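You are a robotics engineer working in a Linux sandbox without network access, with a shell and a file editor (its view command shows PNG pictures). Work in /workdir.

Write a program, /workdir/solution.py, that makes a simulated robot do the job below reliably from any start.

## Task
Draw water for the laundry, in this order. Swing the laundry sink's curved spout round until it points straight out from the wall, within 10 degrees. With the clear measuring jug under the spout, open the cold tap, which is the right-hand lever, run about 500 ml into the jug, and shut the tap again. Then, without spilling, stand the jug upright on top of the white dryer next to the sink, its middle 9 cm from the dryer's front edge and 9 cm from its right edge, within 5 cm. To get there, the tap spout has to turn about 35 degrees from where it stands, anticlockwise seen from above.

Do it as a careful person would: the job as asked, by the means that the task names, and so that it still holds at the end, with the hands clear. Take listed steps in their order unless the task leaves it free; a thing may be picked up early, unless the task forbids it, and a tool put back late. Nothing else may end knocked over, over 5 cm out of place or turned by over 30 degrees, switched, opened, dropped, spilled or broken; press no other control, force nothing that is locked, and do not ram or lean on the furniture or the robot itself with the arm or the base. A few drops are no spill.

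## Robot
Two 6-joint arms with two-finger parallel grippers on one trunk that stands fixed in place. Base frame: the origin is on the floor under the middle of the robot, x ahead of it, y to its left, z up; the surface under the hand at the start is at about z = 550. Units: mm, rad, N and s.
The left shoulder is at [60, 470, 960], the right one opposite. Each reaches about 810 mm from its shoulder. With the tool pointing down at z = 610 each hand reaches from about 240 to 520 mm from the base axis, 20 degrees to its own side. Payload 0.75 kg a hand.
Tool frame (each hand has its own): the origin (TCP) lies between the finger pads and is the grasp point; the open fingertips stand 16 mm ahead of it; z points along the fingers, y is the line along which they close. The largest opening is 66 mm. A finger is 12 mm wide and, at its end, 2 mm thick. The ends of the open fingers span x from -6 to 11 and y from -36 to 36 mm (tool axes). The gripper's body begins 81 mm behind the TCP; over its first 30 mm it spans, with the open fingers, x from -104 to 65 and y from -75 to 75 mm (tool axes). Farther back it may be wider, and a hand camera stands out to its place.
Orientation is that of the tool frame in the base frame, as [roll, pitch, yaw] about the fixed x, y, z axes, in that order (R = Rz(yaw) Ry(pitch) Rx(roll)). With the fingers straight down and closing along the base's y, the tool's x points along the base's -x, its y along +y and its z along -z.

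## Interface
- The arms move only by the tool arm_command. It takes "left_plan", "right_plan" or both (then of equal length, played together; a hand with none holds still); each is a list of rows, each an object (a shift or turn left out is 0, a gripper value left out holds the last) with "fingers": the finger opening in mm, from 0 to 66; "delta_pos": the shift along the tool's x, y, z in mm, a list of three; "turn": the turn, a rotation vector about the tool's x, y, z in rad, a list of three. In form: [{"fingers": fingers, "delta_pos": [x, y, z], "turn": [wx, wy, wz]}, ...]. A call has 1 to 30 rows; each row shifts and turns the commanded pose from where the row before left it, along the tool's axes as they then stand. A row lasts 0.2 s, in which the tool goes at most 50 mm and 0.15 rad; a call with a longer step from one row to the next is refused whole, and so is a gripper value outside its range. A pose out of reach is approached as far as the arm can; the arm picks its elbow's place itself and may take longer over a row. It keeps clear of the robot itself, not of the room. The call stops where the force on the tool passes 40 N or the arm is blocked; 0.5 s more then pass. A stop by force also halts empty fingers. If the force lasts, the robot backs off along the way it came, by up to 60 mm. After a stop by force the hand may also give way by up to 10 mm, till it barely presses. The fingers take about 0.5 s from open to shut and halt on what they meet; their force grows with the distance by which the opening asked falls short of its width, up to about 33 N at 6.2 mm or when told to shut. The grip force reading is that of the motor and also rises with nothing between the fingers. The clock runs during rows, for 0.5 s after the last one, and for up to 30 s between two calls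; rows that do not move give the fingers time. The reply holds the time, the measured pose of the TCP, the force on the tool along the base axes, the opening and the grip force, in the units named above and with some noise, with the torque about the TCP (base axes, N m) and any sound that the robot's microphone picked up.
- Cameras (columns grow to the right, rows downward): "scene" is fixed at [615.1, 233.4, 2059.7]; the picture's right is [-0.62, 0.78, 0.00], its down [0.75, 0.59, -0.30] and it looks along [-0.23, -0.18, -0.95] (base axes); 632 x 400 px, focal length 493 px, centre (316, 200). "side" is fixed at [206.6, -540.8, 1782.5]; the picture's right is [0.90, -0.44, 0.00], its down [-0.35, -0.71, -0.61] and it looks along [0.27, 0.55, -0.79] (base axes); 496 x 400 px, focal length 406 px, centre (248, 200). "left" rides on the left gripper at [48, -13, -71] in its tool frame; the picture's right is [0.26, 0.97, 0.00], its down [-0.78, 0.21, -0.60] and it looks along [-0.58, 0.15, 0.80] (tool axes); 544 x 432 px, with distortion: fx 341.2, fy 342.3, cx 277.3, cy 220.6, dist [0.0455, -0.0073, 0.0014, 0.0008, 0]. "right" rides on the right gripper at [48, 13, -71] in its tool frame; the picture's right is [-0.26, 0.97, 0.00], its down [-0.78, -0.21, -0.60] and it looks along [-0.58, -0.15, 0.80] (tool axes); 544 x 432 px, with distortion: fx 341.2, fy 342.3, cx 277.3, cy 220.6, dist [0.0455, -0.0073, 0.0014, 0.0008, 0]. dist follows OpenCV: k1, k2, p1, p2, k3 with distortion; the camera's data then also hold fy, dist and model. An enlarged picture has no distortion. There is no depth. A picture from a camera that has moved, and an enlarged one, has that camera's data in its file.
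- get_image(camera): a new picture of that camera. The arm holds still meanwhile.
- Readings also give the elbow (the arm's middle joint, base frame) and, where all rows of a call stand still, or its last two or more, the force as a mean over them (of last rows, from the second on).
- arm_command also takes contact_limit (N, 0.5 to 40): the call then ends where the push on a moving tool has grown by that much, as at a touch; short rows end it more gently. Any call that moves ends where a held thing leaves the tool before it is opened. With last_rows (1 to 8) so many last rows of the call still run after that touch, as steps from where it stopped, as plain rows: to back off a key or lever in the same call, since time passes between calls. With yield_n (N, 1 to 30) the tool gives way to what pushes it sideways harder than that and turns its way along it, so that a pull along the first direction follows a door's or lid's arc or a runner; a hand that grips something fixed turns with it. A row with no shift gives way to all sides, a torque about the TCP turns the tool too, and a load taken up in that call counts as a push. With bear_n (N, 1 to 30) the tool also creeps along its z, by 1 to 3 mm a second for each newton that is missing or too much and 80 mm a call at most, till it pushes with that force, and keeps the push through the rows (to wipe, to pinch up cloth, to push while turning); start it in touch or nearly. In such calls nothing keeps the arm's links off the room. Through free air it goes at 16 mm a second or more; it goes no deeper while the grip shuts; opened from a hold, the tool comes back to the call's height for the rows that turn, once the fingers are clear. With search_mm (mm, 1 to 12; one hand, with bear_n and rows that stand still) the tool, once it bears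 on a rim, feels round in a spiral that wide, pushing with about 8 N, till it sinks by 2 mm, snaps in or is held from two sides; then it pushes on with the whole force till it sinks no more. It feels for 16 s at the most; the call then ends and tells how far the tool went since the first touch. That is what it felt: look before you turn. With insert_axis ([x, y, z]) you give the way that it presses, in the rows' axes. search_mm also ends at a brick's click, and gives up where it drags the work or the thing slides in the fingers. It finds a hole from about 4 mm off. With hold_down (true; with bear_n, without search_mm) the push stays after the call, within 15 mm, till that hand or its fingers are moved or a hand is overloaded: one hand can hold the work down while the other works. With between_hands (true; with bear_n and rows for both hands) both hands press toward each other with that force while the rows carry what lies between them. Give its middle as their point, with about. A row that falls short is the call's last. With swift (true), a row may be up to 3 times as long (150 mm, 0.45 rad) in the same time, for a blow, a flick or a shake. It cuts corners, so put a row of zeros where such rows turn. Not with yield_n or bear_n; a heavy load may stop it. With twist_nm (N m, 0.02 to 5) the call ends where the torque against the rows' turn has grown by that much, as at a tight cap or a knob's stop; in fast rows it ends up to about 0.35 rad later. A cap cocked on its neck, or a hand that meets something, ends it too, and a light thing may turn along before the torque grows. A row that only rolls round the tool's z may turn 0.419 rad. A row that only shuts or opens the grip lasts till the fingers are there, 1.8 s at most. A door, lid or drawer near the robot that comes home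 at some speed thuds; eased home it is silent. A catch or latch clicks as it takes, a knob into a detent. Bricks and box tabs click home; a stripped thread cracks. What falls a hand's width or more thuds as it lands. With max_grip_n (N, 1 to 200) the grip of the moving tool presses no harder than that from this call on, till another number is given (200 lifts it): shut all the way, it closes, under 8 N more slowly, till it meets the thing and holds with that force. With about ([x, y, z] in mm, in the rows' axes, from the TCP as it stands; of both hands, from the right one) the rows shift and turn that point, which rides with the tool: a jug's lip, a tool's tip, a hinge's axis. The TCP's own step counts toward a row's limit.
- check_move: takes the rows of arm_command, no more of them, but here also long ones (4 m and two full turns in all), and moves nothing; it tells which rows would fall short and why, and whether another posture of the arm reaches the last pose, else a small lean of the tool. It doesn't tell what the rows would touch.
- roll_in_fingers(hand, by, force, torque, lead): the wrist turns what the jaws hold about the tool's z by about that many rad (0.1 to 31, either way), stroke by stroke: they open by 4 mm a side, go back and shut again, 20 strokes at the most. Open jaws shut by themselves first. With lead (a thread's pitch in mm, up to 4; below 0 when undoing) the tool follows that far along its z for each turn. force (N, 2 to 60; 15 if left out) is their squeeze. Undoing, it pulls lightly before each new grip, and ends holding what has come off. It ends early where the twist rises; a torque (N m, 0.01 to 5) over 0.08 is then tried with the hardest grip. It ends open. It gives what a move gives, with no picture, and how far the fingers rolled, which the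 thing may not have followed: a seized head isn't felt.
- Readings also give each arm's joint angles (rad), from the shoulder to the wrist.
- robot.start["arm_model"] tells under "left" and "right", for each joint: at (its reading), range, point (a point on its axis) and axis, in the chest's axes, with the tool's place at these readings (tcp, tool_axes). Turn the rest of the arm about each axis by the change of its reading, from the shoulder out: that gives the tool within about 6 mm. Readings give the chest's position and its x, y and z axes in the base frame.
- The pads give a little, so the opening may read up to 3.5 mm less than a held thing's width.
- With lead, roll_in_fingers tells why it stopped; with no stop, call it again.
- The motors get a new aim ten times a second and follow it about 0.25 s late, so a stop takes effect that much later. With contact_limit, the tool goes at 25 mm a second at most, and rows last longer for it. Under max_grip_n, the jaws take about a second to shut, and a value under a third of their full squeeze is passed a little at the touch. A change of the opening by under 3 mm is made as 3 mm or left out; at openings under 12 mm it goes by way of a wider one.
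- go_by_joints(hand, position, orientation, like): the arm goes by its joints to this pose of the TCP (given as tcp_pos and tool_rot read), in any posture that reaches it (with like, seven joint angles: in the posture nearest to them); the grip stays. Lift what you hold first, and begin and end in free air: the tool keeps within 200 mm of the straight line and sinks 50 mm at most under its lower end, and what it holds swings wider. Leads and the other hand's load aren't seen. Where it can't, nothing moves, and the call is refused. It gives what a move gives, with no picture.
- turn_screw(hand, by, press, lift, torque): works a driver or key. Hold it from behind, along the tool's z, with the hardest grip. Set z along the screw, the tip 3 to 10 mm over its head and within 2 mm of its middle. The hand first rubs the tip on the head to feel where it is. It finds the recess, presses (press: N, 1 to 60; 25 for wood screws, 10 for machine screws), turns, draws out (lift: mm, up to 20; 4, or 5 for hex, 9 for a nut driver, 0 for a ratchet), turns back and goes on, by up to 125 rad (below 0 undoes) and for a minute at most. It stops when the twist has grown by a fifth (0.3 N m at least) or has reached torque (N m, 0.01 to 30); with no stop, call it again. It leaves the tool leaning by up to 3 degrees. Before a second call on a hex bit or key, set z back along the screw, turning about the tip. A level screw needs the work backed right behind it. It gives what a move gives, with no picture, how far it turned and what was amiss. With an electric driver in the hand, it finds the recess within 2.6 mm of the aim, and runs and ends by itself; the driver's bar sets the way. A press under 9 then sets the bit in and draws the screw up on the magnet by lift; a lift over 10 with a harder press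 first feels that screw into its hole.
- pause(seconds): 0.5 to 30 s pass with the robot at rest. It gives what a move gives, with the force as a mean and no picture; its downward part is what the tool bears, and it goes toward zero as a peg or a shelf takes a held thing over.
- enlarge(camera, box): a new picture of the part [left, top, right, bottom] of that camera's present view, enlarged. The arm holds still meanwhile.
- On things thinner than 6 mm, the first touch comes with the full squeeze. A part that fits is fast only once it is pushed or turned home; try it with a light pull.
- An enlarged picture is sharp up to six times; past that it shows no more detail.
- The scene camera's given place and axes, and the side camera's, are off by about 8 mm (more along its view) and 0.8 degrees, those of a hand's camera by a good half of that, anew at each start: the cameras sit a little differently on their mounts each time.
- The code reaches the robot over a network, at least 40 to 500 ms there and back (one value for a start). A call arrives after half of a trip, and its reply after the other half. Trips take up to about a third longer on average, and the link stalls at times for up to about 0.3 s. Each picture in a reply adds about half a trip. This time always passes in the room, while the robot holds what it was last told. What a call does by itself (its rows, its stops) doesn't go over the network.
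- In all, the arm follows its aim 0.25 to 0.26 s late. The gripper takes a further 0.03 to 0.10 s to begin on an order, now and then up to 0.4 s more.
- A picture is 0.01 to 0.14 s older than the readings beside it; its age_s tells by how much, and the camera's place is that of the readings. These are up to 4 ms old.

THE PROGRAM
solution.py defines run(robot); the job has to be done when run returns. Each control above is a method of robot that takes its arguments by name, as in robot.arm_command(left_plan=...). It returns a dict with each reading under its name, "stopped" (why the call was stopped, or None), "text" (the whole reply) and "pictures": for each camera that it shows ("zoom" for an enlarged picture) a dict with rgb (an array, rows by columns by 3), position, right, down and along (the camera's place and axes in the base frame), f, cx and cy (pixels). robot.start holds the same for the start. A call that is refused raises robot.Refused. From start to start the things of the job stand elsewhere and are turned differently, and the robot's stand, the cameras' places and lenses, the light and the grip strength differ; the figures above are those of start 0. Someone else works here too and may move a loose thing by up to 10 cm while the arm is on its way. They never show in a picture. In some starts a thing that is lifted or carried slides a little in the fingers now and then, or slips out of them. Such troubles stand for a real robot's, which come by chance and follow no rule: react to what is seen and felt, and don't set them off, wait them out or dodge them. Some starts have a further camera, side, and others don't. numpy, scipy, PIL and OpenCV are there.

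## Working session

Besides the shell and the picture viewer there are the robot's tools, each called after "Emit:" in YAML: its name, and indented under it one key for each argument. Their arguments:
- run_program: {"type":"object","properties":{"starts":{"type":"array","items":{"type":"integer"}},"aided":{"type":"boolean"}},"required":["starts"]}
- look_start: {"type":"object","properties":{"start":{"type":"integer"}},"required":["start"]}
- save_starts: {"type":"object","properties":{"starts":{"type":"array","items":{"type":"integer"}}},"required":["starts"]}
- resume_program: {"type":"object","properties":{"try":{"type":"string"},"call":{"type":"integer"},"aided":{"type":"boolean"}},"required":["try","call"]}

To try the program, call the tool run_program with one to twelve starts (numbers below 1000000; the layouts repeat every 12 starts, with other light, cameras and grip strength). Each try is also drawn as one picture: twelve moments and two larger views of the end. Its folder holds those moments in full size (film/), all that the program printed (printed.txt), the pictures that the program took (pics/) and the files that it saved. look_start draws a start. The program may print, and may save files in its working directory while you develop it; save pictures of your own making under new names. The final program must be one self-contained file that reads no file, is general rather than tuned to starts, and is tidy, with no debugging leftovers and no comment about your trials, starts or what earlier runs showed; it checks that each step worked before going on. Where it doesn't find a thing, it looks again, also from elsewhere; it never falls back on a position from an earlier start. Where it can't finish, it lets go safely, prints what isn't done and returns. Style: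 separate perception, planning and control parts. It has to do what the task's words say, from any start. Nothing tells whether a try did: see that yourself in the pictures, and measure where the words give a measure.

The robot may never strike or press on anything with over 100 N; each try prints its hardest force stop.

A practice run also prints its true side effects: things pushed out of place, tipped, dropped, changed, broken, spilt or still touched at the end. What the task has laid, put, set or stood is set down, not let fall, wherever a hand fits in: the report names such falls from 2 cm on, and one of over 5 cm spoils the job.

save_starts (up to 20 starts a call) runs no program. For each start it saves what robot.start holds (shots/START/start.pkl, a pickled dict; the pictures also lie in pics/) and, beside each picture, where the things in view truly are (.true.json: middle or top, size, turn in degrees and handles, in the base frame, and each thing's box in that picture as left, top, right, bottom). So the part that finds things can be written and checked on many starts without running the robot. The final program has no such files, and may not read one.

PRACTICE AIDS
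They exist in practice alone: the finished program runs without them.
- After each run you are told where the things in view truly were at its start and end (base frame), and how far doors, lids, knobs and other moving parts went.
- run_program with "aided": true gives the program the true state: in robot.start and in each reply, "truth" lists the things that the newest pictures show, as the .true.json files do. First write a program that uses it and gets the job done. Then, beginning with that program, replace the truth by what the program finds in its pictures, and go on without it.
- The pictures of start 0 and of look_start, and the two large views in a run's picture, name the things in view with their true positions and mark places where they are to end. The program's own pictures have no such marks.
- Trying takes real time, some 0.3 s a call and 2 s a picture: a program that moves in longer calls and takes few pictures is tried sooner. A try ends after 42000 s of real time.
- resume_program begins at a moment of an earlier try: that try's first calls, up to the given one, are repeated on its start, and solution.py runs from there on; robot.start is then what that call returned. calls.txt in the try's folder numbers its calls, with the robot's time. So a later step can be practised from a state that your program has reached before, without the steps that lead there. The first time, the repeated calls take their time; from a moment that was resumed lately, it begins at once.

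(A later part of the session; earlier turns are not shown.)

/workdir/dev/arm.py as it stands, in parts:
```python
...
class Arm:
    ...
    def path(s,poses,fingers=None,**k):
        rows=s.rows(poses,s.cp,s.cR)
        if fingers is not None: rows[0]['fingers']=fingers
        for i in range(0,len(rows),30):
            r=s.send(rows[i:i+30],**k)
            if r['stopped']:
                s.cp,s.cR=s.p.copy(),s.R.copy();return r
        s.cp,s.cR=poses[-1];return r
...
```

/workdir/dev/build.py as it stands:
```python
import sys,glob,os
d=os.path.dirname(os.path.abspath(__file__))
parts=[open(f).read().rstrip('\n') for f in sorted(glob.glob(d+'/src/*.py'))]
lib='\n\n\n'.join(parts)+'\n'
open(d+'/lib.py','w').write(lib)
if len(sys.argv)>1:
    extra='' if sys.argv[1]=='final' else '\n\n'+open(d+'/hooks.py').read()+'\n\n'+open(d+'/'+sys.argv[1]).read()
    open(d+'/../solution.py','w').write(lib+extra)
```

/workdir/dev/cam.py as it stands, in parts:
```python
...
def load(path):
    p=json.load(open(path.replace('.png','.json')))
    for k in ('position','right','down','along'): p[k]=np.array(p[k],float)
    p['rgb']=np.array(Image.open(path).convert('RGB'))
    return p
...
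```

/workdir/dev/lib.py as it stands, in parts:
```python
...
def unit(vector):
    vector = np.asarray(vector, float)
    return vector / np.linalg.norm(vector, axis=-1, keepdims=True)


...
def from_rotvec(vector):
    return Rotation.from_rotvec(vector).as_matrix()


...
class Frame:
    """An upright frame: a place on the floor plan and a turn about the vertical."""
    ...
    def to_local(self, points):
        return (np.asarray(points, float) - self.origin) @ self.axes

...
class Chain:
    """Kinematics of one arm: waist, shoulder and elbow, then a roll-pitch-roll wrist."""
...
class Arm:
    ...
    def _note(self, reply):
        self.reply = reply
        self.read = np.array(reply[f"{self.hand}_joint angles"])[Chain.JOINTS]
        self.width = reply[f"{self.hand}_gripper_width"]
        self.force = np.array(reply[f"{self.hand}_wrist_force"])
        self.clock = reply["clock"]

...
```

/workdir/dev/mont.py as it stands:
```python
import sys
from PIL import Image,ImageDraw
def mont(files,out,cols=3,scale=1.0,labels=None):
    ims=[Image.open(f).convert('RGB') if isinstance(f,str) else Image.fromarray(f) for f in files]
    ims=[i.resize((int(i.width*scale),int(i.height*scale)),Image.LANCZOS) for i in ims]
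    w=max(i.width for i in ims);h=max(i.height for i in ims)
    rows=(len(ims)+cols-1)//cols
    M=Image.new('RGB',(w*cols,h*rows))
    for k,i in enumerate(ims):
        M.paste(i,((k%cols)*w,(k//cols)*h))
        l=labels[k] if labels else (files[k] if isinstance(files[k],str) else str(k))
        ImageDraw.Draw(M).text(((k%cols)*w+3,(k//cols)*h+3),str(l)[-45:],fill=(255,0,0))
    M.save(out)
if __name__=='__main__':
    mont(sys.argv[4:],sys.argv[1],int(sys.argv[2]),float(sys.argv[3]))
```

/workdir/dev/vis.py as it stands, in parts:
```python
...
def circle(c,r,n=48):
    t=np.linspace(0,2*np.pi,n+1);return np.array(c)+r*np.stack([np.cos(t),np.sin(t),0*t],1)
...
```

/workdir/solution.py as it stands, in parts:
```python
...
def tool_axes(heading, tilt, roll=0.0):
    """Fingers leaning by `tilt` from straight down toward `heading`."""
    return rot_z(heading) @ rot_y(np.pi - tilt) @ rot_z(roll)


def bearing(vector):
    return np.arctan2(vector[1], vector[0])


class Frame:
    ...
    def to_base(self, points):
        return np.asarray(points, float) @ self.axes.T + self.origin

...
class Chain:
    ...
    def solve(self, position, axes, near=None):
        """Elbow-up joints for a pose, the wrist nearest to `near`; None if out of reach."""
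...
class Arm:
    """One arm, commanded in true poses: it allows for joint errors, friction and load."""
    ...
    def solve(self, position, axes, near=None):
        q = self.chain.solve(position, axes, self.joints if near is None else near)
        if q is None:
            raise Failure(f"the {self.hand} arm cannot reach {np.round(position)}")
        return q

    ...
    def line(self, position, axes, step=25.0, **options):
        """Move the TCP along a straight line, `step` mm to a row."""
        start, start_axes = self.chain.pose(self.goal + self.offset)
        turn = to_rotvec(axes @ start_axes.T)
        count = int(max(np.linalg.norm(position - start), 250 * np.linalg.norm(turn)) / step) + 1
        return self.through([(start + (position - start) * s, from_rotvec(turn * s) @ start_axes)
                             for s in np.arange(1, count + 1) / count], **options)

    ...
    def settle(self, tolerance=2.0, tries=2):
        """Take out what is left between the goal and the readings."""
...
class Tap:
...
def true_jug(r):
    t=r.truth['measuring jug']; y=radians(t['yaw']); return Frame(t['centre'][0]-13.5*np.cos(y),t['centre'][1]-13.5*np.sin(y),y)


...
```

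View /workdir/dev/m.png

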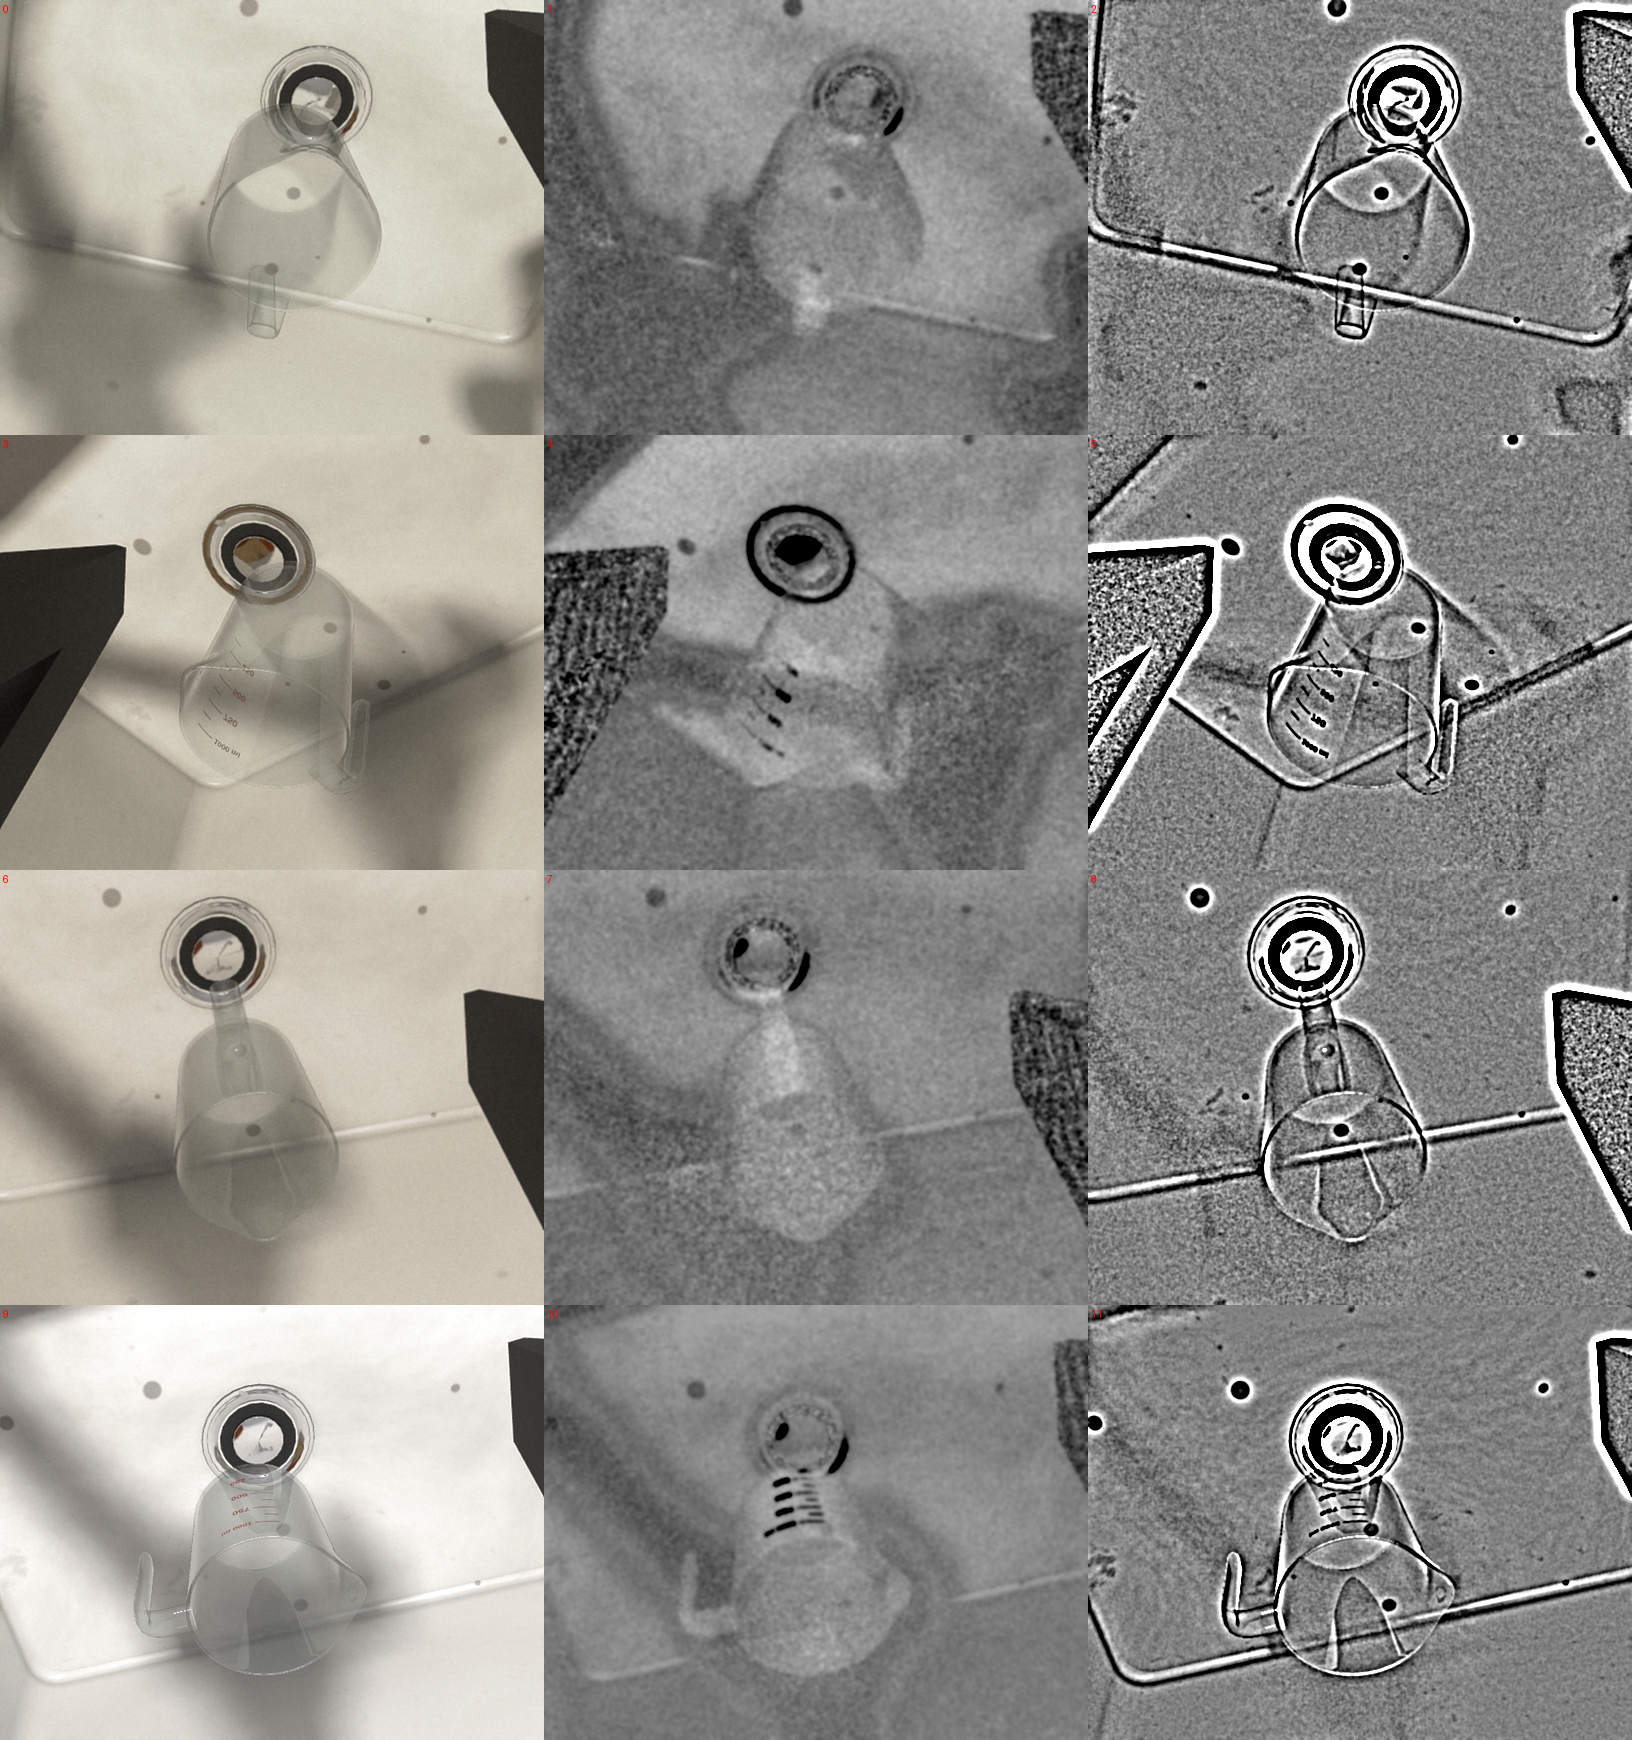

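```bash
cd /workdir/dev; cat > x_data.py <<'E'
def run(robot):
    r=Tap(robot); A=Arm(r,'right'); L=Arm(r,'left'); y0=r.truth['tap spout']['pivot'][1]; S=A.chain.shoulder
    def shot(A,tag,zoom=None):
        r.tag=tag; p=r.get_image(camera=A.hand)['pictures'][A.hand]
        if zoom is not None:
            Y=(np.array(zoom)-p['position'])@np.stack([p['right'],p['down'],p['along']],1); c=np.array([p['cx'],p['cy']])+p['f']*Y[:2]/Y[2]; h=p['f']*170/Y[2]
            b=[int(max(0,c[0]-h*1.26)),int(max(0,c[1]-h)),int(min(544,c[0]+h*1.26)),int(min(432,c[1]+h))]
            if b[2]-b[0]>40 and b[3]-b[1]>40: r.enlarge(camera=A.hand,box=b)
    def go(A,p,h,t,roll=0): A.go(A.chain.solve(np.array(p,float),tool_axes(radians(h),radians(t),radians(roll))))
    def plane(rad,az,z,t,roll=0,A=A): go(A,A.chain.shoulder*[1,1,0]+[rad*np.cos(radians(az)),rad*np.sin(radians(az)),z],az,t,roll)
    J=true_jug(r).to_base([0,0,620]); az=np.degrees(bearing(np.array([560,y0,0])-S)); lz=np.degrees(bearing(np.array([607,y0,0])-L.chain.shoulder))
    shot(A,'start',J)
    go(L,[300,250,1150],-40,-10); shot(L,'l1')
    plane(590,lz,950,15,A=L); shot(L,'l2',J)
    plane(330,az,1150,-10); shot(A,'a',J)
    plane(420,az,950,-15); shot(A,'b',J)
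    plane(330,az-15,1100,10); shot(A,'c')
    plane(330,az+15,1100,10); shot(A,'d')
    plane(440,az,1000,0,80); shot(A,'e')
    plane(440,az,1000,0,-80); shot(A,'f')
    plane(380,az,900,0); shot(A,'g')
    plane(400,az,780,-10); shot(A,'h')
    plane(400,az,780,25); shot(A,'i')
    plane(380,az,1000,0)
    go(A,[420,y0-60,1020],35,20); shot(A,'j')
    go(A,[480,y0-60,1050],15,35,0); shot(A,'l')
    go(A,[540,y0-70,980],15,55,0); shot(A,'m')
    go(A,[620,y0-100,985],15,80,0); shot(A,'n0')
    A.line(np.array([730,y0-80,985.]),tool_axes(radians(15),radians(80))); A.settle(); shot(A,'n')
    A.line(np.array([600.,y0-100,1000]),tool_axes(radians(15),radians(80)))
    plane(330,az,1150,-10)
    go(L,[250,y0+640,1100],-60,-10); shot(L,'l3')
    plane(400,66,1100,10); shot(A,'dry')
E
python3 build.py x_data.py; cat > fake.py <<'E'
"offline stand-in that only checks reachability of a dev program"
import sys,pickle,runpy,json,numpy as np,os
os.chdir('/tmp')
from scipy.spatial.transform import Rotation
sys.path.insert(0,'/workdir/dev'); from lib import Chain
class R:
    class Refused(Exception): pass
    def __init__(s,n):
        s.start=pickle.load(open(f'/workdir/shots/{n}/start.pkl','rb')); T=[]
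        for c in ('scene','side','right'):
            if os.path.exists(f'/workdir/shots/{n}/pics/000_{c}.true.json'): T+=json.load(open(f'/workdir/shots/{n}/pics/000_{c}.true.json'))['things']
        s.start['truth']=T
    def __getattr__(s,n): return lambda **k: dict(s.start,stopped=None,pictures=dict(s.start['pictures'],zoom=s.start['pictures']['right']))
for n in map(int,sys.argv[1:]): runpy.run_path('/workdir/solution.py')['run'](R(n)); print(n,'ok')
E
python3 fake.py 0 1 9
```

```text
0 ok
1 ok
9 ok
```

Emit:
run_program:
  starts: [12,15,20,21,22,30]
  aided: true

```text
start 12: the program ran to its end; ended at 47 s after 46 calls; force stops 0; side effects: none; picture: runs/012_start12/film.png
truly, at the start (base frame, mm): tap spout middle [733.0, -225.0, 1130.0], turned to -35.0 degrees (shut 0.0, open 60.0); measuring jug middle [589.0, -317.0, 622.0], turned 2.0 degrees; tumble dryer top top [535.0, 410.0, 850.0], turned -90.0 degrees; hand towel middle [552.0, 549.0, 861.0], its own corners [[401.0, 650.0, 853.0], [399.0, 643.0, 859.0], [396.0, 635.0, 864.0], [415.0, 649.0, 870.0]], 26% lying open; tumble dryer program dial middle [236.0, 415.0, 776.0], turned to 0.0 degrees (shut 0.0, open 315.0); tumble dryer water tank middle [318.0, 598.0, 768.0], slid to 0.0 (shut 0.0, open 200.0)
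truly, at the end (base frame, mm): tap spout middle [733.0, -225.0, 1130.0], turned to -35.0 degrees (shut 0.0, open 60.0); measuring jug middle [589.0, -317.0, 622.0], turned 2.0 degrees; tumble dryer top top [535.0, 410.0, 850.0], turned -90.0 degrees; tumble dryer program dial middle [236.0, 415.0, 776.0], turned to 0.0 degrees (shut 0.0, open 315.0); tumble dryer power button middle [244.0, 260.0, 760.0], slid to -0.0 (shut 0.0, open 2.0); tumble dryer start button middle [244.0, 155.0, 760.0], slid to -0.0 (shut 0.0, open 2.0); hand towel middle [552.0, 249.0, 861.0], its own corners [[401.0, 350.0, 853.0], [399.0, 343.0, 859.0], [396.0, 335.0, 864.0], [415.0, 349.0, 870.0]], 26% lying open; tumble dryer water tank middle [318.0, 598.0, 768.0], slid to 0.0 (shut 0.0, open 200.0); hand towel middle [552.0, 549.0, 861.0], its own corners [[401.0, 650.0, 853.0], [399.0, 643.0, 859.0], [396.0, 635.0, 864.0], [415.0, 649.0, 870.0]], 26% lying open
truly, parts that move: tap spout turns from 0 (shut) to 60 (open) degrees: -35 at the start, -35 to -35 on the way, -35 at the end; tumble dryer program dial turns from 0 (shut) to 315 (open) degrees: 0 at the start, 0 to 0 on the way, 0 at the end; tumble dryer water tank slides from 0 (shut) to 200 (open) mm: 0 at the start, 0 to 0 on the way, 0 at the end; hot tap turns from 0 (shut) to 85 (open) degrees: 0 at the start, 0 to 0 on the way, 0 at the end; cold tap turns from 0 (shut) to 85 (open) degrees: 0 at the start, 0 to 0 on the way, 0 at the end; tumble dryer power button slides from 0 (shut) to 2 (open) mm: -0 at the start, -0 to -0 on the way, -0 at the end; tumble dryer start button slides from 0 (shut) to 2 (open) mm: -0 at the start, -0 to -0 on the way, -0 at the end

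start 15: the program ran to its end; ended at 48 s after 45 calls; force stops 0; side effects: none; picture: runs/012_start15/film.png
truly, at the start (base frame, mm): tap spout middle [733.0, -175.0, 1130.0], turned to -35.0 degrees (shut 0.0, open 60.0); measuring jug middle [573.0, -189.0, 622.0], turned 89.0 degrees; tumble dryer top top [535.0, 460.0, 850.0], turned -90.0 degrees; tumble dryer program dial middle [236.0, 465.0, 776.0], turned to 0.0 degrees (shut 0.0, open 315.0); hand towel middle [552.0, 599.0, 861.0], its own corners [[401.0, 700.0, 853.0], [399.0, 693.0, 859.0], [396.0, 685.0, 864.0], [415.0, 699.0, 870.0]], 26% lying open; hand towel middle [552.0, 299.0, 861.0], its own corners [[401.0, 400.0, 853.0], [399.0, 393.0, 859.0], [396.0, 385.0, 864.0], [415.0, 399.0, 870.0]], 26% lying open; tumble dryer water tank middle [318.0, 648.0, 768.0], slid to 0.0 (shut 0.0, open 200.0)
truly, at the end (base frame, mm): tap spout middle [733.0, -175.0, 1130.0], turned to -35.0 degrees (shut 0.0, open 60.0); measuring jug middle [573.0, -189.0, 622.0], turned 89.0 degrees; tumble dryer top top [535.0, 460.0, 850.0], turned -90.0 degrees; tumble dryer program dial middle [236.0, 465.0, 776.0], turned to 0.0 degrees (shut 0.0, open 315.0); tumble dryer power button middle [244.0, 310.0, 760.0], slid to -0.0 (shut 0.0, open 2.0); tumble dryer start button middle [244.0, 205.0, 760.0], slid to -0.0 (shut 0.0, open 2.0); hand towel middle [552.0, 299.0, 861.0], its own corners [[401.0, 400.0, 853.0], [399.0, 393.0, 859.0], [396.0, 385.0, 864.0], [415.0, 399.0, 870.0]], 26% lying open; tumble dryer water tank middle [318.0, 648.0, 768.0], slid to 0.0 (shut 0.0, open 200.0); hand towel middle [552.0, 599.0, 861.0], its own corners [[401.0, 700.0, 853.0],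 [399.0, 693.0, 859.0], [396.0, 685.0, 864.0], [415.0, 699.0, 870.0]], 26% lying open
truly, parts that move: tap spout turns from 0 (shut) to 60 (open) degrees: -35 at the start, -35 to -35 on the way, -35 at the end; tumble dryer program dial turns from 0 (shut) to 315 (open) degrees: 0 at the start, 0 to 0 on the way, 0 at the end; tumble dryer water tank slides from 0 (shut) to 200 (open) mm: 0 at the start, 0 to 0 on the way, 0 at the end; hot tap turns from 0 (shut) to 85 (open) degrees: 0 at the start, 0 to 0 on the way, 0 at the end; cold tap turns from 0 (shut) to 85 (open) degrees: 0 at the start, 0 to 0 on the way, 0 at the end; tumble dryer power button slides from 0 (shut) to 2 (open) mm: -0 at the start, -0 to -0 on the way, -0 at the end; tumble dryer start button slides from 0 (shut) to 2 (open) mm: -0 at the start, -0 to -0 on the way, -0 at the end

start 20: the program ran to its end; ended at 47 s after 46 calls; force stops 0; side effects: none; picture: runs/012_start20/film.png
truly, at the start (base frame, mm): tap spout middle [733.0, -225.0, 1130.0], turned to -35.0 degrees (shut 0.0, open 60.0); measuring jug middle [615.0, -270.0, 622.0], turned 180.0 degrees; tumble dryer top top [535.0, 410.0, 850.0], turned -90.0 degrees; hand towel middle [552.0, 549.0, 861.0], its own corners [[401.0, 650.0, 853.0], [399.0, 643.0, 859.0], [396.0, 635.0, 864.0], [415.0, 649.0, 870.0]], 26% lying open; tumble dryer program dial middle [236.0, 415.0, 776.0], turned to 0.0 degrees (shut 0.0, open 315.0); tumble dryer water tank middle [318.0, 598.0, 768.0], slid to 0.0 (shut 0.0, open 200.0)
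truly, at the end (base frame, mm): tap spout middle [733.0, -225.0, 1130.0], turned to -35.0 degrees (shut 0.0, open 60.0); measuring jug middle [615.0, -270.0, 622.0], turned 180.0 degrees; tumble dryer top top [535.0, 410.0, 850.0], turned -90.0 degrees; tumble dryer program dial middle [236.0, 415.0, 776.0], turned to 0.0 degrees (shut 0.0, open 315.0); tumble dryer power button middle [244.0, 260.0, 760.0], slid to -0.0 (shut 0.0, open 2.0); tumble dryer start button middle [244.0, 155.0, 760.0], slid to -0.0 (shut 0.0, open 2.0); hand towel middle [552.0, 249.0, 861.0], its own corners [[401.0, 350.0, 853.0], [399.0, 343.0, 859.0], [396.0, 335.0, 864.0], [415.0, 349.0, 870.0]], 26% lying open; tumble dryer water tank middle [318.0, 598.0, 768.0], slid to 0.0 (shut 0.0, open 200.0); hand towel middle [552.0, 549.0, 861.0], its own corners [[401.0, 650.0, 853.0], [399.0, 643.0, 859.0], [396.0, 635.0, 864.0], [415.0, 649.0, 870.0]], 26% lying open
truly, parts that move: tap spout turns from 0 (shut) to 60 (open) degrees: -35 at the start, -35 to -35 on the way, -35 at the end; tumble dryer program dial turns from 0 (shut) to 315 (open) degrees: 0 at the start, 0 to 0 on the way, 0 at the end; tumble dryer water tank slides from 0 (shut) to 200 (open) mm: 0 at the start, 0 to 0 on the way, 0 at the end; hot tap turns from 0 (shut) to 85 (open) degrees: 0 at the start, 0 to 0 on the way, 0 at the end; cold tap turns from 0 (shut) to 85 (open) degrees: 0 at the start, 0 to 0 on the way, 0 at the end; tumble dryer power button slides from 0 (shut) to 2 (open) mm: -0 at the start, -0 to -0 on the way, -0 at the end; tumble dryer start button slides from 0 (shut) to 2 (open) mm: -0 at the start, -0 to -0 on the way, -0 at the end

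start 21: the program ran to its end; ended at 53 s after 46 calls; force stops 0; side effects: none; picture: runs/012_start21/film.png
truly, at the start (base frame, mm): tap spout middle [733.0, -275.0, 1130.0], turned to -35.0 degrees (shut 0.0, open 60.0); measuring jug middle [533.0, -298.0, 622.0], turned -3.0 degrees; tumble dryer top top [535.0, 360.0, 850.0], turned -90.0 degrees; hand towel middle [552.0, 498.0, 861.0], its own corners [[401.0, 600.0, 853.0], [399.0, 593.0, 859.0], [396.0, 585.0, 864.0], [415.0, 599.0, 870.0]], 26% lying open; tumble dryer water tank middle [318.0, 548.0, 768.0], slid to 0.0 (shut 0.0, open 200.0); tumble dryer program dial middle [236.0, 365.0, 776.0], turned to 0.0 degrees (shut 0.0, open 315.0)
truly, at the end (base frame, mm): tap spout middle [733.0, -275.0, 1130.0], turned to -35.0 degrees (shut 0.0, open 60.0); measuring jug middle [533.0, -298.0, 622.0], turned -3.0 degrees; tumble dryer top top [535.0, 360.0, 850.0], turned -90.0 degrees; tumble dryer program dial middle [236.0, 365.0, 776.0], turned to 0.0 degrees (shut 0.0, open 315.0); tumble dryer power button middle [244.0, 210.0, 760.0], slid to -0.0 (shut 0.0, open 2.0); tumble dryer start button middle [244.0, 105.0, 760.0], slid to -0.0 (shut 0.0, open 2.0); tumble dryer water tank middle [318.0, 548.0, 768.0], slid to 0.0 (shut 0.0, open 200.0); hand towel middle [552.0, 198.0, 861.0], its own corners [[401.0, 300.0, 853.0], [399.0, 293.0, 859.0], [396.0, 285.0, 864.0], [415.0, 299.0, 870.0]], 26% lying open; hand towel middle [552.0, 498.0, 861.0], its own corners [[401.0, 600.0, 853.0], [399.0, 593.0, 859.0], [396.0, 585.0, 864.0], [415.0, 599.0, 870.0]], 26% lying open
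truly, parts that move: tap spout turns from 0 (shut) to 60 (open) degrees: -35 at the start, -35 to -35 on the way, -35 at the end; tumble dryer water tank slides from 0 (shut) to 200 (open) mm: 0 at the start, 0 to 0 on the way, 0 at the end; tumble dryer program dial turns from 0 (shut) to 315 (open) degrees: 0 at the start, 0 to 0 on the way, 0 at the end; cold tap turns from 0 (shut) to 85 (open) degrees: 0 at the start, 0 to 0 on the way, 0 at the end; hot tap turns from 0 (shut) to 85 (open) degrees: 0 at the start, 0 to 0 on the way, 0 at the end; tumble dryer power button slides from 0 (shut) to 2 (open) mm: -0 at the start, -0 to -0 on the way, -0 at the end; tumble dryer start button slides from 0 (shut) to 2 (open) mm: -0 at the start, -0 to -0 on the way, -0 at the end

start 22: the program ran to its end; ended at 46 s after 46 calls; force stops 0; side effects: none; picture: runs/012_start22/film.png
truly, at the start (base frame, mm): tap spout middle [733.0, -275.0, 1130.0], turned to -35.0 degrees (shut 0.0, open 60.0); measuring jug middle [593.0, -353.0, 622.0], turned -90.0 degrees; tumble dryer top top [535.0, 360.0, 850.0], turned -90.0 degrees; hand towel middle [552.0, 498.0, 861.0], its own corners [[401.0, 600.0, 853.0], [399.0, 593.0, 859.0], [396.0, 585.0, 864.0], [415.0, 599.0, 870.0]], 26% lying open; tumble dryer water tank middle [318.0, 548.0, 768.0], slid to 0.0 (shut 0.0, open 200.0); tumble dryer program dial middle [236.0, 365.0, 776.0], turned to 0.0 degrees (shut 0.0, open 315.0)
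truly, at the end (base frame, mm): tap spout middle [733.0, -275.0, 1130.0], turned to -35.0 degrees (shut 0.0, open 60.0); measuring jug middle [593.0, -353.0, 622.0], turned -90.0 degrees; tumble dryer top top [535.0, 360.0, 850.0], turned -90.0 degrees; tumble dryer program dial middle [236.0, 365.0, 776.0], turned to 0.0 degrees (shut 0.0, open 315.0); tumble dryer power button middle [244.0, 210.0, 760.0], slid to -0.0 (shut 0.0, open 2.0); tumble dryer start button middle [244.0, 105.0, 760.0], slid to -0.0 (shut 0.0, open 2.0); tumble dryer water tank middle [318.0, 548.0, 768.0], slid to 0.0 (shut 0.0, open 200.0); hand towel middle [552.0, 198.0, 861.0], its own corners [[401.0, 300.0, 853.0], [399.0, 293.0, 859.0], [396.0, 285.0, 864.0], [415.0, 299.0, 870.0]], 26% lying open; hand towel middle [552.0, 498.0, 861.0], its own corners [[401.0, 600.0, 853.0], [399.0, 593.0, 859.0], [396.0, 585.0, 864.0], [415.0, 599.0, 870.0]], 26% lying open
truly, parts that move: tap spout turns from 0 (shut) to 60 (open) degrees: -35 at the start, -35 to -35 on the way, -35 at the end; tumble dryer water tank slides from 0 (shut) to 200 (open) mm: 0 at the start, 0 to 0 on the way, 0 at the end; tumble dryer program dial turns from 0 (shut) to 315 (open) degrees: 0 at the start, 0 to 0 on the way, 0 at the end; cold tap turns from 0 (shut) to 85 (open) degrees: 0 at the start, 0 to 0 on the way, 0 at the end; hot tap turns from 0 (shut) to 85 (open) degrees: 0 at the start, 0 to 0 on the way, 0 at the end; tumble dryer power button slides from 0 (shut) to 2 (open) mm: -0 at the start, -0 to -0 on the way, -0 at the end; tumble dryer start button slides from 0 (shut) to 2 (open) mm: -0 at the start, -0 to -0 on the way, -0 at the end

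start 30: the program ran to its end; ended at 64 s after 46 calls; force stops 0; side effects: none; picture: runs/012_start30/film.png
truly, at the start (base frame, mm): tap spout middle [733.0, -225.0, 1130.0], turned to -35.0 degrees (shut 0.0, open 60.0); measuring jug middle [593.0, -265.0, 622.0], turned 91.0 degrees; tumble dryer top top [535.0, 410.0, 850.0], turned -90.0 degrees; hand towel middle [552.0, 548.0, 861.0], its own corners [[401.0, 650.0, 853.0], [399.0, 643.0, 859.0], [397.0, 635.0, 864.0], [415.0, 649.0, 870.0]], 26% lying open; tumble dryer program dial middle [236.0, 415.0, 776.0], turned to 0.0 degrees (shut 0.0, open 315.0); tumble dryer water tank middle [318.0, 598.0, 768.0], slid to 0.0 (shut 0.0, open 200.0)
truly, at the end (base frame, mm): tap spout middle [733.0, -225.0, 1130.0], turned to -35.0 degrees (shut 0.0, open 60.0); measuring jug middle [593.0, -265.0, 622.0], turned 91.0 degrees; tumble dryer top top [535.0, 410.0, 850.0], turned -90.0 degrees; tumble dryer program dial middle [236.0, 415.0, 776.0], turned to 0.0 degrees (shut 0.0, open 315.0); tumble dryer power button middle [244.0, 260.0, 760.0], slid to -0.0 (shut 0.0, open 2.0); tumble dryer start button middle [244.0, 155.0, 760.0], slid to -0.0 (shut 0.0, open 2.0); hand towel middle [552.0, 248.0, 861.0], its own corners [[401.0, 350.0, 853.0], [399.0, 343.0, 859.0], [396.0, 335.0, 864.0], [415.0, 349.0, 870.0]], 26% lying open; tumble dryer water tank middle [318.0, 598.0, 768.0], slid to 0.0 (shut 0.0, open 200.0); hand towel middle [552.0, 548.0, 861.0], its own corners [[401.0, 650.0, 853.0], [399.0, 643.0, 859.0], [397.0, 635.0, 864.0], [415.0, 649.0, 870.0]], 26% lying open
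truly, parts that move: tap spout turns from 0 (shut) to 60 (open) degrees: -35 at the start, -35 to -35 on the way, -35 at the end; tumble dryer program dial turns from 0 (shut) to 315 (open) degrees: 0 at the start, 0 to 0 on the way, 0 at the end; tumble dryer water tank slides from 0 (shut) to 200 (open) mm: 0 at the start, 0 to 0 on the way, 0 at the end; hot tap turns from 0 (shut) to 85 (open) degrees: 0 at the start, 0 to 0 on the way, 0 at the end; cold tap turns from 0 (shut) to 85 (open) degrees: 0 at the start, 0 to 0 on the way, 0 at the end; tumble dryer power button slides from 0 (shut) to 2 (open) mm: -0 at the start, -0 to -0 on the way, -0 at the end; tumble dryer start button slides from 0 (shut) to 2 (open) mm: -0 at the start, -0 to -0 on the way, -0 at the end
```

```bash
cd /workdir/dev; cat > src/20_vision.py <<'E'
# --------------------------------------------------------------------------------------
# Perception: matching outlines to pictures
# --------------------------------------------------------------------------------------

class Outline:
    """Points on edges, with their tangents.

    `light` is 1 where the picture is brighter to the left of the tangent, -1 where it is
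    darker there, and 0 where it may be either, or a thin line.
    """

    def __init__(self, points, tangents, light=0):
        self.points = np.asarray(points, float)
        self.tangents = np.asarray(tangents, float)
        self.light = np.zeros(len(self.points)) + light

    @classmethod
    def path(cls, corners, spacing, light=0):
        corners = np.asarray(corners, float)
        steps = np.diff(corners, axis=0)
        run = np.r_[0, np.cumsum(np.linalg.norm(steps, axis=1))]
        count = max(1, round(run[-1] / spacing))
        at = (np.arange(count) + 0.5) * run[-1] / count
        points = np.column_stack([np.interp(at, run, axis) for axis in corners.T])
        return cls(points, unit(steps[np.searchsorted(run, at) - 1]), light)

    def __add__(self, other):
        return Outline(np.vstack([self.points, other.points]),
                       np.vstack([self.tangents, other.tangents]),
                       np.r_[self.light, other.light])

    def only(self, keep):
        return Outline(self.points[keep], self.tangents[keep], self.light[keep])

    def placed(self, origin, axes):
        return Outline(self.points @ axes.T + origin, self.tangents @ axes.T, self.light)


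def arc(x, y, z, radius, first=0.0, last=2 * np.pi, count=49):
    angles = np.linspace(first, last, count)
    return np.column_stack([x + radius * np.cos(angles), y + radius * np.sin(angles),
                            np.full(count, z)])


class View:
    """A picture, freed of distortion, with its camera's pose and its edges."""

    def __init__(self, picture):
        self.position = np.array(picture["position"], float)
        left, _, right = np.linalg.svd(
            np.column_stack([picture["right"], picture["down"], picture["along"]]))
        self.axes = left @ right
        self.focal = np.array([picture["f"], picture.get("fy", picture["f"])])
        self.centre = np.array([picture["cx"], picture["cy"]]) - 0.5
        self.rgb = np.asarray(picture["rgb"])
        self.size = np.array(self.rgb.shape[1::-1])
        if "dist" in picture:
            lens = np.diag(np.r_[self.focal, 1])
            lens[:2, 2] = self.centre
            maps = cv2.initUndistortRectifyMap(lens, np.array(picture["dist"], float), None, lens,
                                               tuple(self.size.tolist()), cv2.CV_32FC1)
            self.rgb = cv2.remap(self.rgb, *maps, cv2.INTER_CUBIC, borderMode=cv2.BORDER_REPLICATE)
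        self.grey = np.log(self.rgb.astype(np.float32).mean(axis=2) + 30)
        self.free = np.ones(self.grey.shape, np.float32)
        self._edges = {}

    def edges(self, blur=0.0):
        """Per pixel: the way the brightness rises, and the lie of fine lines as a double angle.

        Both level off at 1, so that the faint edges of clear plastic count as much as bold ones.
        """
        if 0.0 not in self._edges:
            sharp = smooth(self.grey, 0.9)
            rise_y, rise_x = np.gradient(sharp)
            rise = np.dstack([rise_x, rise_y]) / (np.hypot(rise_x, rise_y) + 0.02)[..., None]
            dy, dx = np.gradient(sharp - smooth(self.grey, 2.5))
            xx, yy, xy = (smooth(product, 1.3) for product in (dx * dx, dy * dy, dx * dy))
            grain = np.percentile(xx + yy, 35) + 2e-8
            lines = np.dstack([xx - yy, 2 * xy]) / (xx + yy + 5 * grain)[..., None]
            self._edges[0.0] = np.dstack([rise, lines]) * self.free[..., None]
        if blur not in self._edges:
            self._edges[blur] = smooth(self._edges[0.0], blur)
        return self._edges[blur]

    def project(self, points):
        local = (np.asarray(points, float) - self.position) @ self.axes
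        return self.centre + self.focal * local[..., :2] / np.maximum(local[..., 2:], 1.0)

    def shows(self, points):
        return sample(self.free, self.project(points)) > 0.5

    def trace(self, points, tangents):
        """Pixels of edge points, and the direction to their left in the picture."""
        pixels = self.project(points)
        ahead = self.project(points + tangents) - pixels
        return pixels, unit(ahead[..., ::-1] * [1, -1] + 1e-9)

    def evidence(self, pixels, normals, light=0, blur=0.0):
        """How well an edge shows at these pixels, from -1 to 1."""
        field = sample(self.edges(blur), pixels)
        x, y = normals[..., 0], normals[..., 1]
        return np.where(light, light * (field[..., 0] * x + field[..., 1] * y),
                        field[..., 2] * (x * x - y * y) + field[..., 3] * 2 * x * y)


def smooth(image, sigma):
    return cv2.GaussianBlur(image, (0, 0), sigma)


def sample(image, pixels):
    """Values between the pixels; zero outside the picture."""
    spots = np.clip(pixels, -9, 9999).astype(np.float32)
    rows = spots.reshape(-1, spots.shape[-2] if spots.ndim > 1 else 1, 2)
    values = cv2.remap(image, rows, None, cv2.INTER_LINEAR)
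    return values.reshape(spots.shape[:-1] + image.shape[2:])


def grid(*axes):
    return np.stack(np.meshgrid(*axes, indexing="ij"), axis=-1).reshape(-1, len(axes))


def span(half, step):
    return np.arange(-(half // step), half // step + 1) * step


def scan(view, outline, origins, axes, blur):
    """Mean evidence for an outline at each of many placements."""
    scores = []
    for first in range(0, len(origins), 1000):
        turned = np.swapaxes(axes[first:first + 1000], 1, 2)
        points = outline.points @ turned + origins[first:first + 1000, None]
        scores.append(view.evidence(*view.trace(points, outline.tangents @ turned),
                                    blur=blur).mean(axis=1))
    return np.concatenate(scores)


def refine(model, start, mean, covariance, reaches=(5, 4, 3, 2, 2)):
    """Draw outlines onto the nearest edges, under a Gaussian prior on their parameters.

    `model(parameters, guess)` lists pairs of view and outline, where `guess` settles which
    points are in sight. Returns the parameters, their covariance and the mean evidence.
    """
    best, prior = np.array(start, float), np.linalg.inv(covariance)
    nudges = np.diag(np.sqrt(np.diag(covariance)) * 1e-3)
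    for reach in reaches:
        shifts = np.arange(-reach, reach + 0.01, 0.25)
        slopes, gaps, trust, shown = [], [], [], []
        nudged = [model(best + nudge, best) for nudge in nudges]
        for index, (view, outline) in enumerate(model(best, best)):
            if not len(outline.points):
                continue
            pixels, normals = view.trace(outline.points, outline.tangents)
            profile = view.evidence(pixels[:, None] + shifts[:, None] * normals[:, None],
                                    normals[:, None], outline.light[:, None])
            peak = (profile - 0.1 * (shifts / reach) ** 2).argmax(axis=1)
            strength = profile[np.arange(len(peak)), peak]
            moved = [pairs[index][1].points for pairs in nudged]
            slopes.append(np.sum((view.project(moved) - pixels) * normals, axis=2).T)
            gaps.append(shifts[peak])
            trust.append(np.clip(strength - 0.1, 0, 0.5) * (np.abs(shifts[peak]) < reach))
            shown.append(profile[:, np.abs(shifts) <= 1].max(axis=1))
        if not gaps:
            return best, covariance, 0.0
        slopes = np.vstack(slopes) / np.diag(nudges)
        gaps, trust, step = np.concatenate(gaps), np.concatenate(trust), np.zeros(len(best))
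        for _ in range(4):
            weights = trust / (1 + ((gaps - slopes @ step) / (0.4 * reach)) ** 2) ** 2
            information = slopes.T * weights @ slopes + prior
            step = np.linalg.solve(information, slopes.T * weights @ gaps + prior @ (mean - best))
        best = best + step
    return best, np.linalg.inv(information), np.concatenate(shown).mean()
E
cat > src/30_things.py <<'E'
# --------------------------------------------------------------------------------------
# Perception: the things of the job
# --------------------------------------------------------------------------------------

class Sink:
    """The sink's shape, in a frame under the tap's pivot with x toward the wall."""

    FLOOR, RIM = 550.0, 860.0
    FRONT, BACK, SIDE, WALL = -545.0, -54.7, 280.4, 8.5     # outside of the rim, its width
    FLOOR_FRONT, FLOOR_BACK, FLOOR_SIDE = -505.0, -87.0, 255.0
    LEDGE_BACK, LEDGE_SIDE = 52.0, 277.6
    DRAIN = np.array([-269.0, 0.0, 552.0])

    @classmethod
    def outline(cls):
        def rim(inset):
            corners = [(cls.BACK - 38, cls.SIDE - 38), (cls.FRONT + 38, cls.SIDE - 38),
                       (cls.FRONT + 38, 38 - cls.SIDE), (cls.BACK - 38, 38 - cls.SIDE)]
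            return np.vstack([arc(x, y, cls.RIM, 38 - inset, i * np.pi / 2, (i + 1) * np.pi / 2, 7)
                              for i, (x, y) in enumerate(corners)])

        inner = rim(cls.WALL)
        ledge = [[x, y * cls.LEDGE_SIDE, cls.RIM] for x, y in
                 ((-42, -1), (cls.LEDGE_BACK, -1), (cls.LEDGE_BACK, 1), (-42, 1))]
        floor = [[x, y * cls.FLOOR_SIDE, cls.FLOOR] for x, y in
                 ((-470, -1), (cls.FLOOR_BACK, -1), (cls.FLOOR_BACK, 1), (-470, 1))]
        return (Outline.path(rim(0), 16, 1) + Outline.path(np.vstack([inner, inner[0]]), 16, -1)
                + Outline.path(ledge, 16, 1) + Outline.path(floor, 30)
                + Outline.path(arc(*cls.DRAIN, 30.2), 6, -1)
                + Outline.path(arc(*cls.DRAIN, 20.4), 8, 1))

    @classmethod
    def in_sight(cls, eye, points):
        """Which points the sink's own walls do not hide from an eye, both in the sink's frame."""
        share = (cls.RIM - points[:, 2:]) / (eye[2] - points[:, 2:])
        x, y, _ = (points + share * (eye - points)).T
        through = (x > cls.FRONT + cls.WALL) & (x < cls.BACK) & (np.abs(y) < cls.SIDE - cls.WALL)
        low = points[:, 2] < cls.RIM - 20
        return np.where(low, through, True) if eye[2] > cls.RIM + 10 else low
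E
cat > data.py <<'E'
import sys,pickle,glob,json,os
sys.path.insert(0,'/workdir/dev')
from lib import *
from PIL import Image
from mont import mont
np.set_printoptions(precision=1,suppress=True,linewidth=200)
def load(path):
    p=json.load(open(path.replace('.png','.json')));p['rgb']=np.array(Image.open(path).convert('RGB'));return p
def readlog(run):
    out=[]
    with open(run+'/log.pkl','rb') as f:
        while True:
            try: out.append(pickle.load(f))
            except EOFError: return out
def shots(run):
    "(tag, camera, picture, last readings, truth) for each picture of a run"
    log=readlog(run);files=sorted(f for f in glob.glob(run+'/pics/*.png') if not os.path.basename(f).startswith('000'));last=log[0][4];T={};i=0;out=[]
    for n,tag,name,k,r in log:
        for t in r.get('truth',[]): T[t['name']]=t
        if 'clock' in r and 'right_joint angles' in r: last=r
        if name in('get_image','enlarge'):
            out.append(dict(tag=tag,cam=k['camera'],zoom=name=='enlarge',file=files[i],read=last,truth=dict(T),n=n));i+=1
    return log[0][4],out
def draw(v,outlines,scale=1,im=None,col=(255,0,0)):
    if im is None: im=cv2.resize(v.rgb,None,fx=scale,fy=scale,interpolation=cv2.INTER_CUBIC)
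    for o in outlines:
        P=o.points if hasattr(o,'points') else np.array(o,float)
        if not len(P): continue
        for u in (v.project(P)+.5)*scale-.5:
            if np.abs(u).max()<5000: cv2.circle(im,tuple((u*16).astype(int).tolist()),int(14*max(1,scale*.7)),col,-1,cv2.LINE_AA,4)
    return im
def tjug(T):
    t=T['measuring jug']; y=radians(t['yaw']); return Frame(t['centre'][0]-13.5*np.cos(y),t['centre'][1]-13.5*np.sin(y),y)
def tsink(T): return Frame(797,T['tap spout']['pivot'][1])
E
cat > t6.py <<'E'
from data import *
import time
def maskfingers(v):
    dark=(smooth(v.grey,1.5)<np.log(30+0.33*np.percentile(v.rgb.mean(2),80))).astype(np.uint8)
    dark=cv2.morphologyEx(dark,cv2.MORPH_OPEN,np.ones((5,5),np.uint8))
    n,lab=cv2.connectedComponents(dark);ids=set(lab[-1])|set(lab[220:,0])|set(lab[150:,-1]);ids.discard(0)
    v.free=1-cv2.dilate(np.isin(lab,list(ids)).astype(np.uint8),np.ones((9,9),np.uint8)).astype(np.float32)
SO=Sink.outline()
def register(v,sink,sp=10,sr=3,half=7):
    O=SO.only(Sink.in_sight(sink.to_local(v.position),SO.points)).placed(sink.origin,sink.axes)
    rel=O.placed(-v.position,np.eye(3));rel=rel.only(rel.points@v.axes[:,2]>0.5*np.linalg.norm(rel.points,axis=1))
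    W=radians(grid(span(half,.6),span(half,.6),span(half*.8,1.4)))@v.axes.T
    sc=scan(v,rel,np.tile(v.position,(len(W),1)),from_rotvec(-W),2.5)
    def at(d): return O.placed(-v.position-d[:3],np.eye(3)).placed(v.position,from_rotvec(-d[3:]))
    def model(d,g): return [(v,at(d).only(v.shows(at(g).points)))]
    d,C,q=refine(model,np.r_[0,0,0,W[sc.argmax()]],np.zeros(6),np.diag(np.r_[[sp]*3,[radians(sr)]*3]**2),(7,6,4,3,3,2,2))
    v.position=v.position+d[:3];v.axes=from_rotvec(d[3:])@v.axes
    return d,C,q,O
if __name__=='__main__':
  res=[]
  for run in sys.argv[1:]:
    st,S=shots(run);ims=[];labs=[]
    for s in S:
        if s['zoom'] or s['tag'] in('n','n0'): continue
        v=View(load(s['file']));maskfingers(v);t=time.time();p0,R0=v.position,v.axes
        d,C,q,O=register(v,tsink(S[-1]['truth']))
        sd=np.sqrt(np.diag(C))
        if len(sys.argv)==2: print(s['tag'],d[:3],np.degrees(d[3:]),'sd',sd[:3],np.degrees(sd[3:]),'q %.2f t %.2f'%(q,time.time()-t))
        ims.append(draw(v,[O]));labs.append(s['tag']);res.append((run,s['tag'],s['cam'],np.array(s['read'][s['cam']+'_joint angles'])[Chain.JOINTS],p0,R0,d,C,q))
    mont(ims,'/workdir/dev/m.png',4,0.85,labs)
  pickle.dump(res,open('/workdir/dev/reg.pkl','wb'))
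E
python3 build.py; python3 t6.py ../runs/012_start12
```

```text
start [2.5 0.9 0.2] [-0.1 -1.6  1.9] sd [0.8 1.5 0.7] [0.1 0.1 0.1] q 0.72 t 0.32
l1 [ 0.2 -6.7 -9.5] [-2.2  1.   0.2] sd [8.4 1.6 2.3] [0.1 0.4 0.3] q 0.77 t 0.27
l2 [14.1 -4.  -6.2] [-2.   1.9  0.4] sd [2.4 1.7 1.3] [0.1 0.2 0.3] q 0.66 t 0.22
a [3.7 0.7 0.4] [ 0.1 -1.3  2. ] sd [2.1 1.8 1.2] [0.1 0.2 0.1] q 0.73 t 0.23
b [ 2.7  0.4 -2. ] [ 0.2 -1.5  2.3] sd [4.5 4.5 2.7] [0.5 0.6 0.3] q 0.77 t 0.15
c [ 4.7 -1.   1.4] [-0.9 -1.4  2.1] sd [2.6 1.4 1.5] [0.1 0.3 0.1] q 0.70 t 0.21
d [4.  0.2 1.5] [-0.2 -1.7  2.2] sd [2.6 3.2 1.5] [0.2 0.2 0.2] q 0.73 t 0.24
e [ 1.9 -2.8  0.9] [-0.7 -1.2  2.1] sd [3.4 3.4 0.8] [0.3 0.3 0.4] q 0.74 t 0.16
f [3.5 4.4 2. ] [-0.1 -0.8  2.3] sd [2.3 3.1 1.2] [0.3 0.2 0.3] q 0.76 t 0.18
g [ 5.6  1.7 -1.1] [-0.3 -1.3  2.2] sd [3.5 4.5 2.7] [0.5 0.5 0.5] q 0.82 t 0.16
h [ 7.2  1.6 -1.8] [ 0.  -0.8  2.3] sd [1.9 3.2 2. ] [0.5 0.4 0.5] q 0.79 t 0.08
i [12.5  4.5  4.8] [-0.8  0.2  1.5] sd [2.3 1.7 3. ] [0.3 0.5 0.4] q 0.82 t 0.07
j [ 3.2 -2.6  2.5] [-0.8 -1.8  2.3] sd [2.9 5.  1.5] [0.3 0.3 0.4] q 0.66 t 0.17
l [2.7 3.6 2.3] [-1.6 -1.8  1.5] sd [1.9 6.7 2.3] [0.4 0.3 0.6] q 0.63 t 0.15
m [0.1 0.9 4.1] [-1.9 -1.8  1.6] sd [2.4 7.6 2.2] [0.3 0.3 0.7] q 0.64 t 0.09
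l3 [ 1.1 -1.   1.1] [-2.1 -0.6  2.3] sd [9.9 7.3 6.8] [0.2 0.7 0.8] q 0.67 t 0.19
dry [4.9 2.4 3.4] [ 0.4 -1.   2.2] sd [1.2 5.6 6.7] [0.4 0.4 0.3] q 0.81 t 0.14
```

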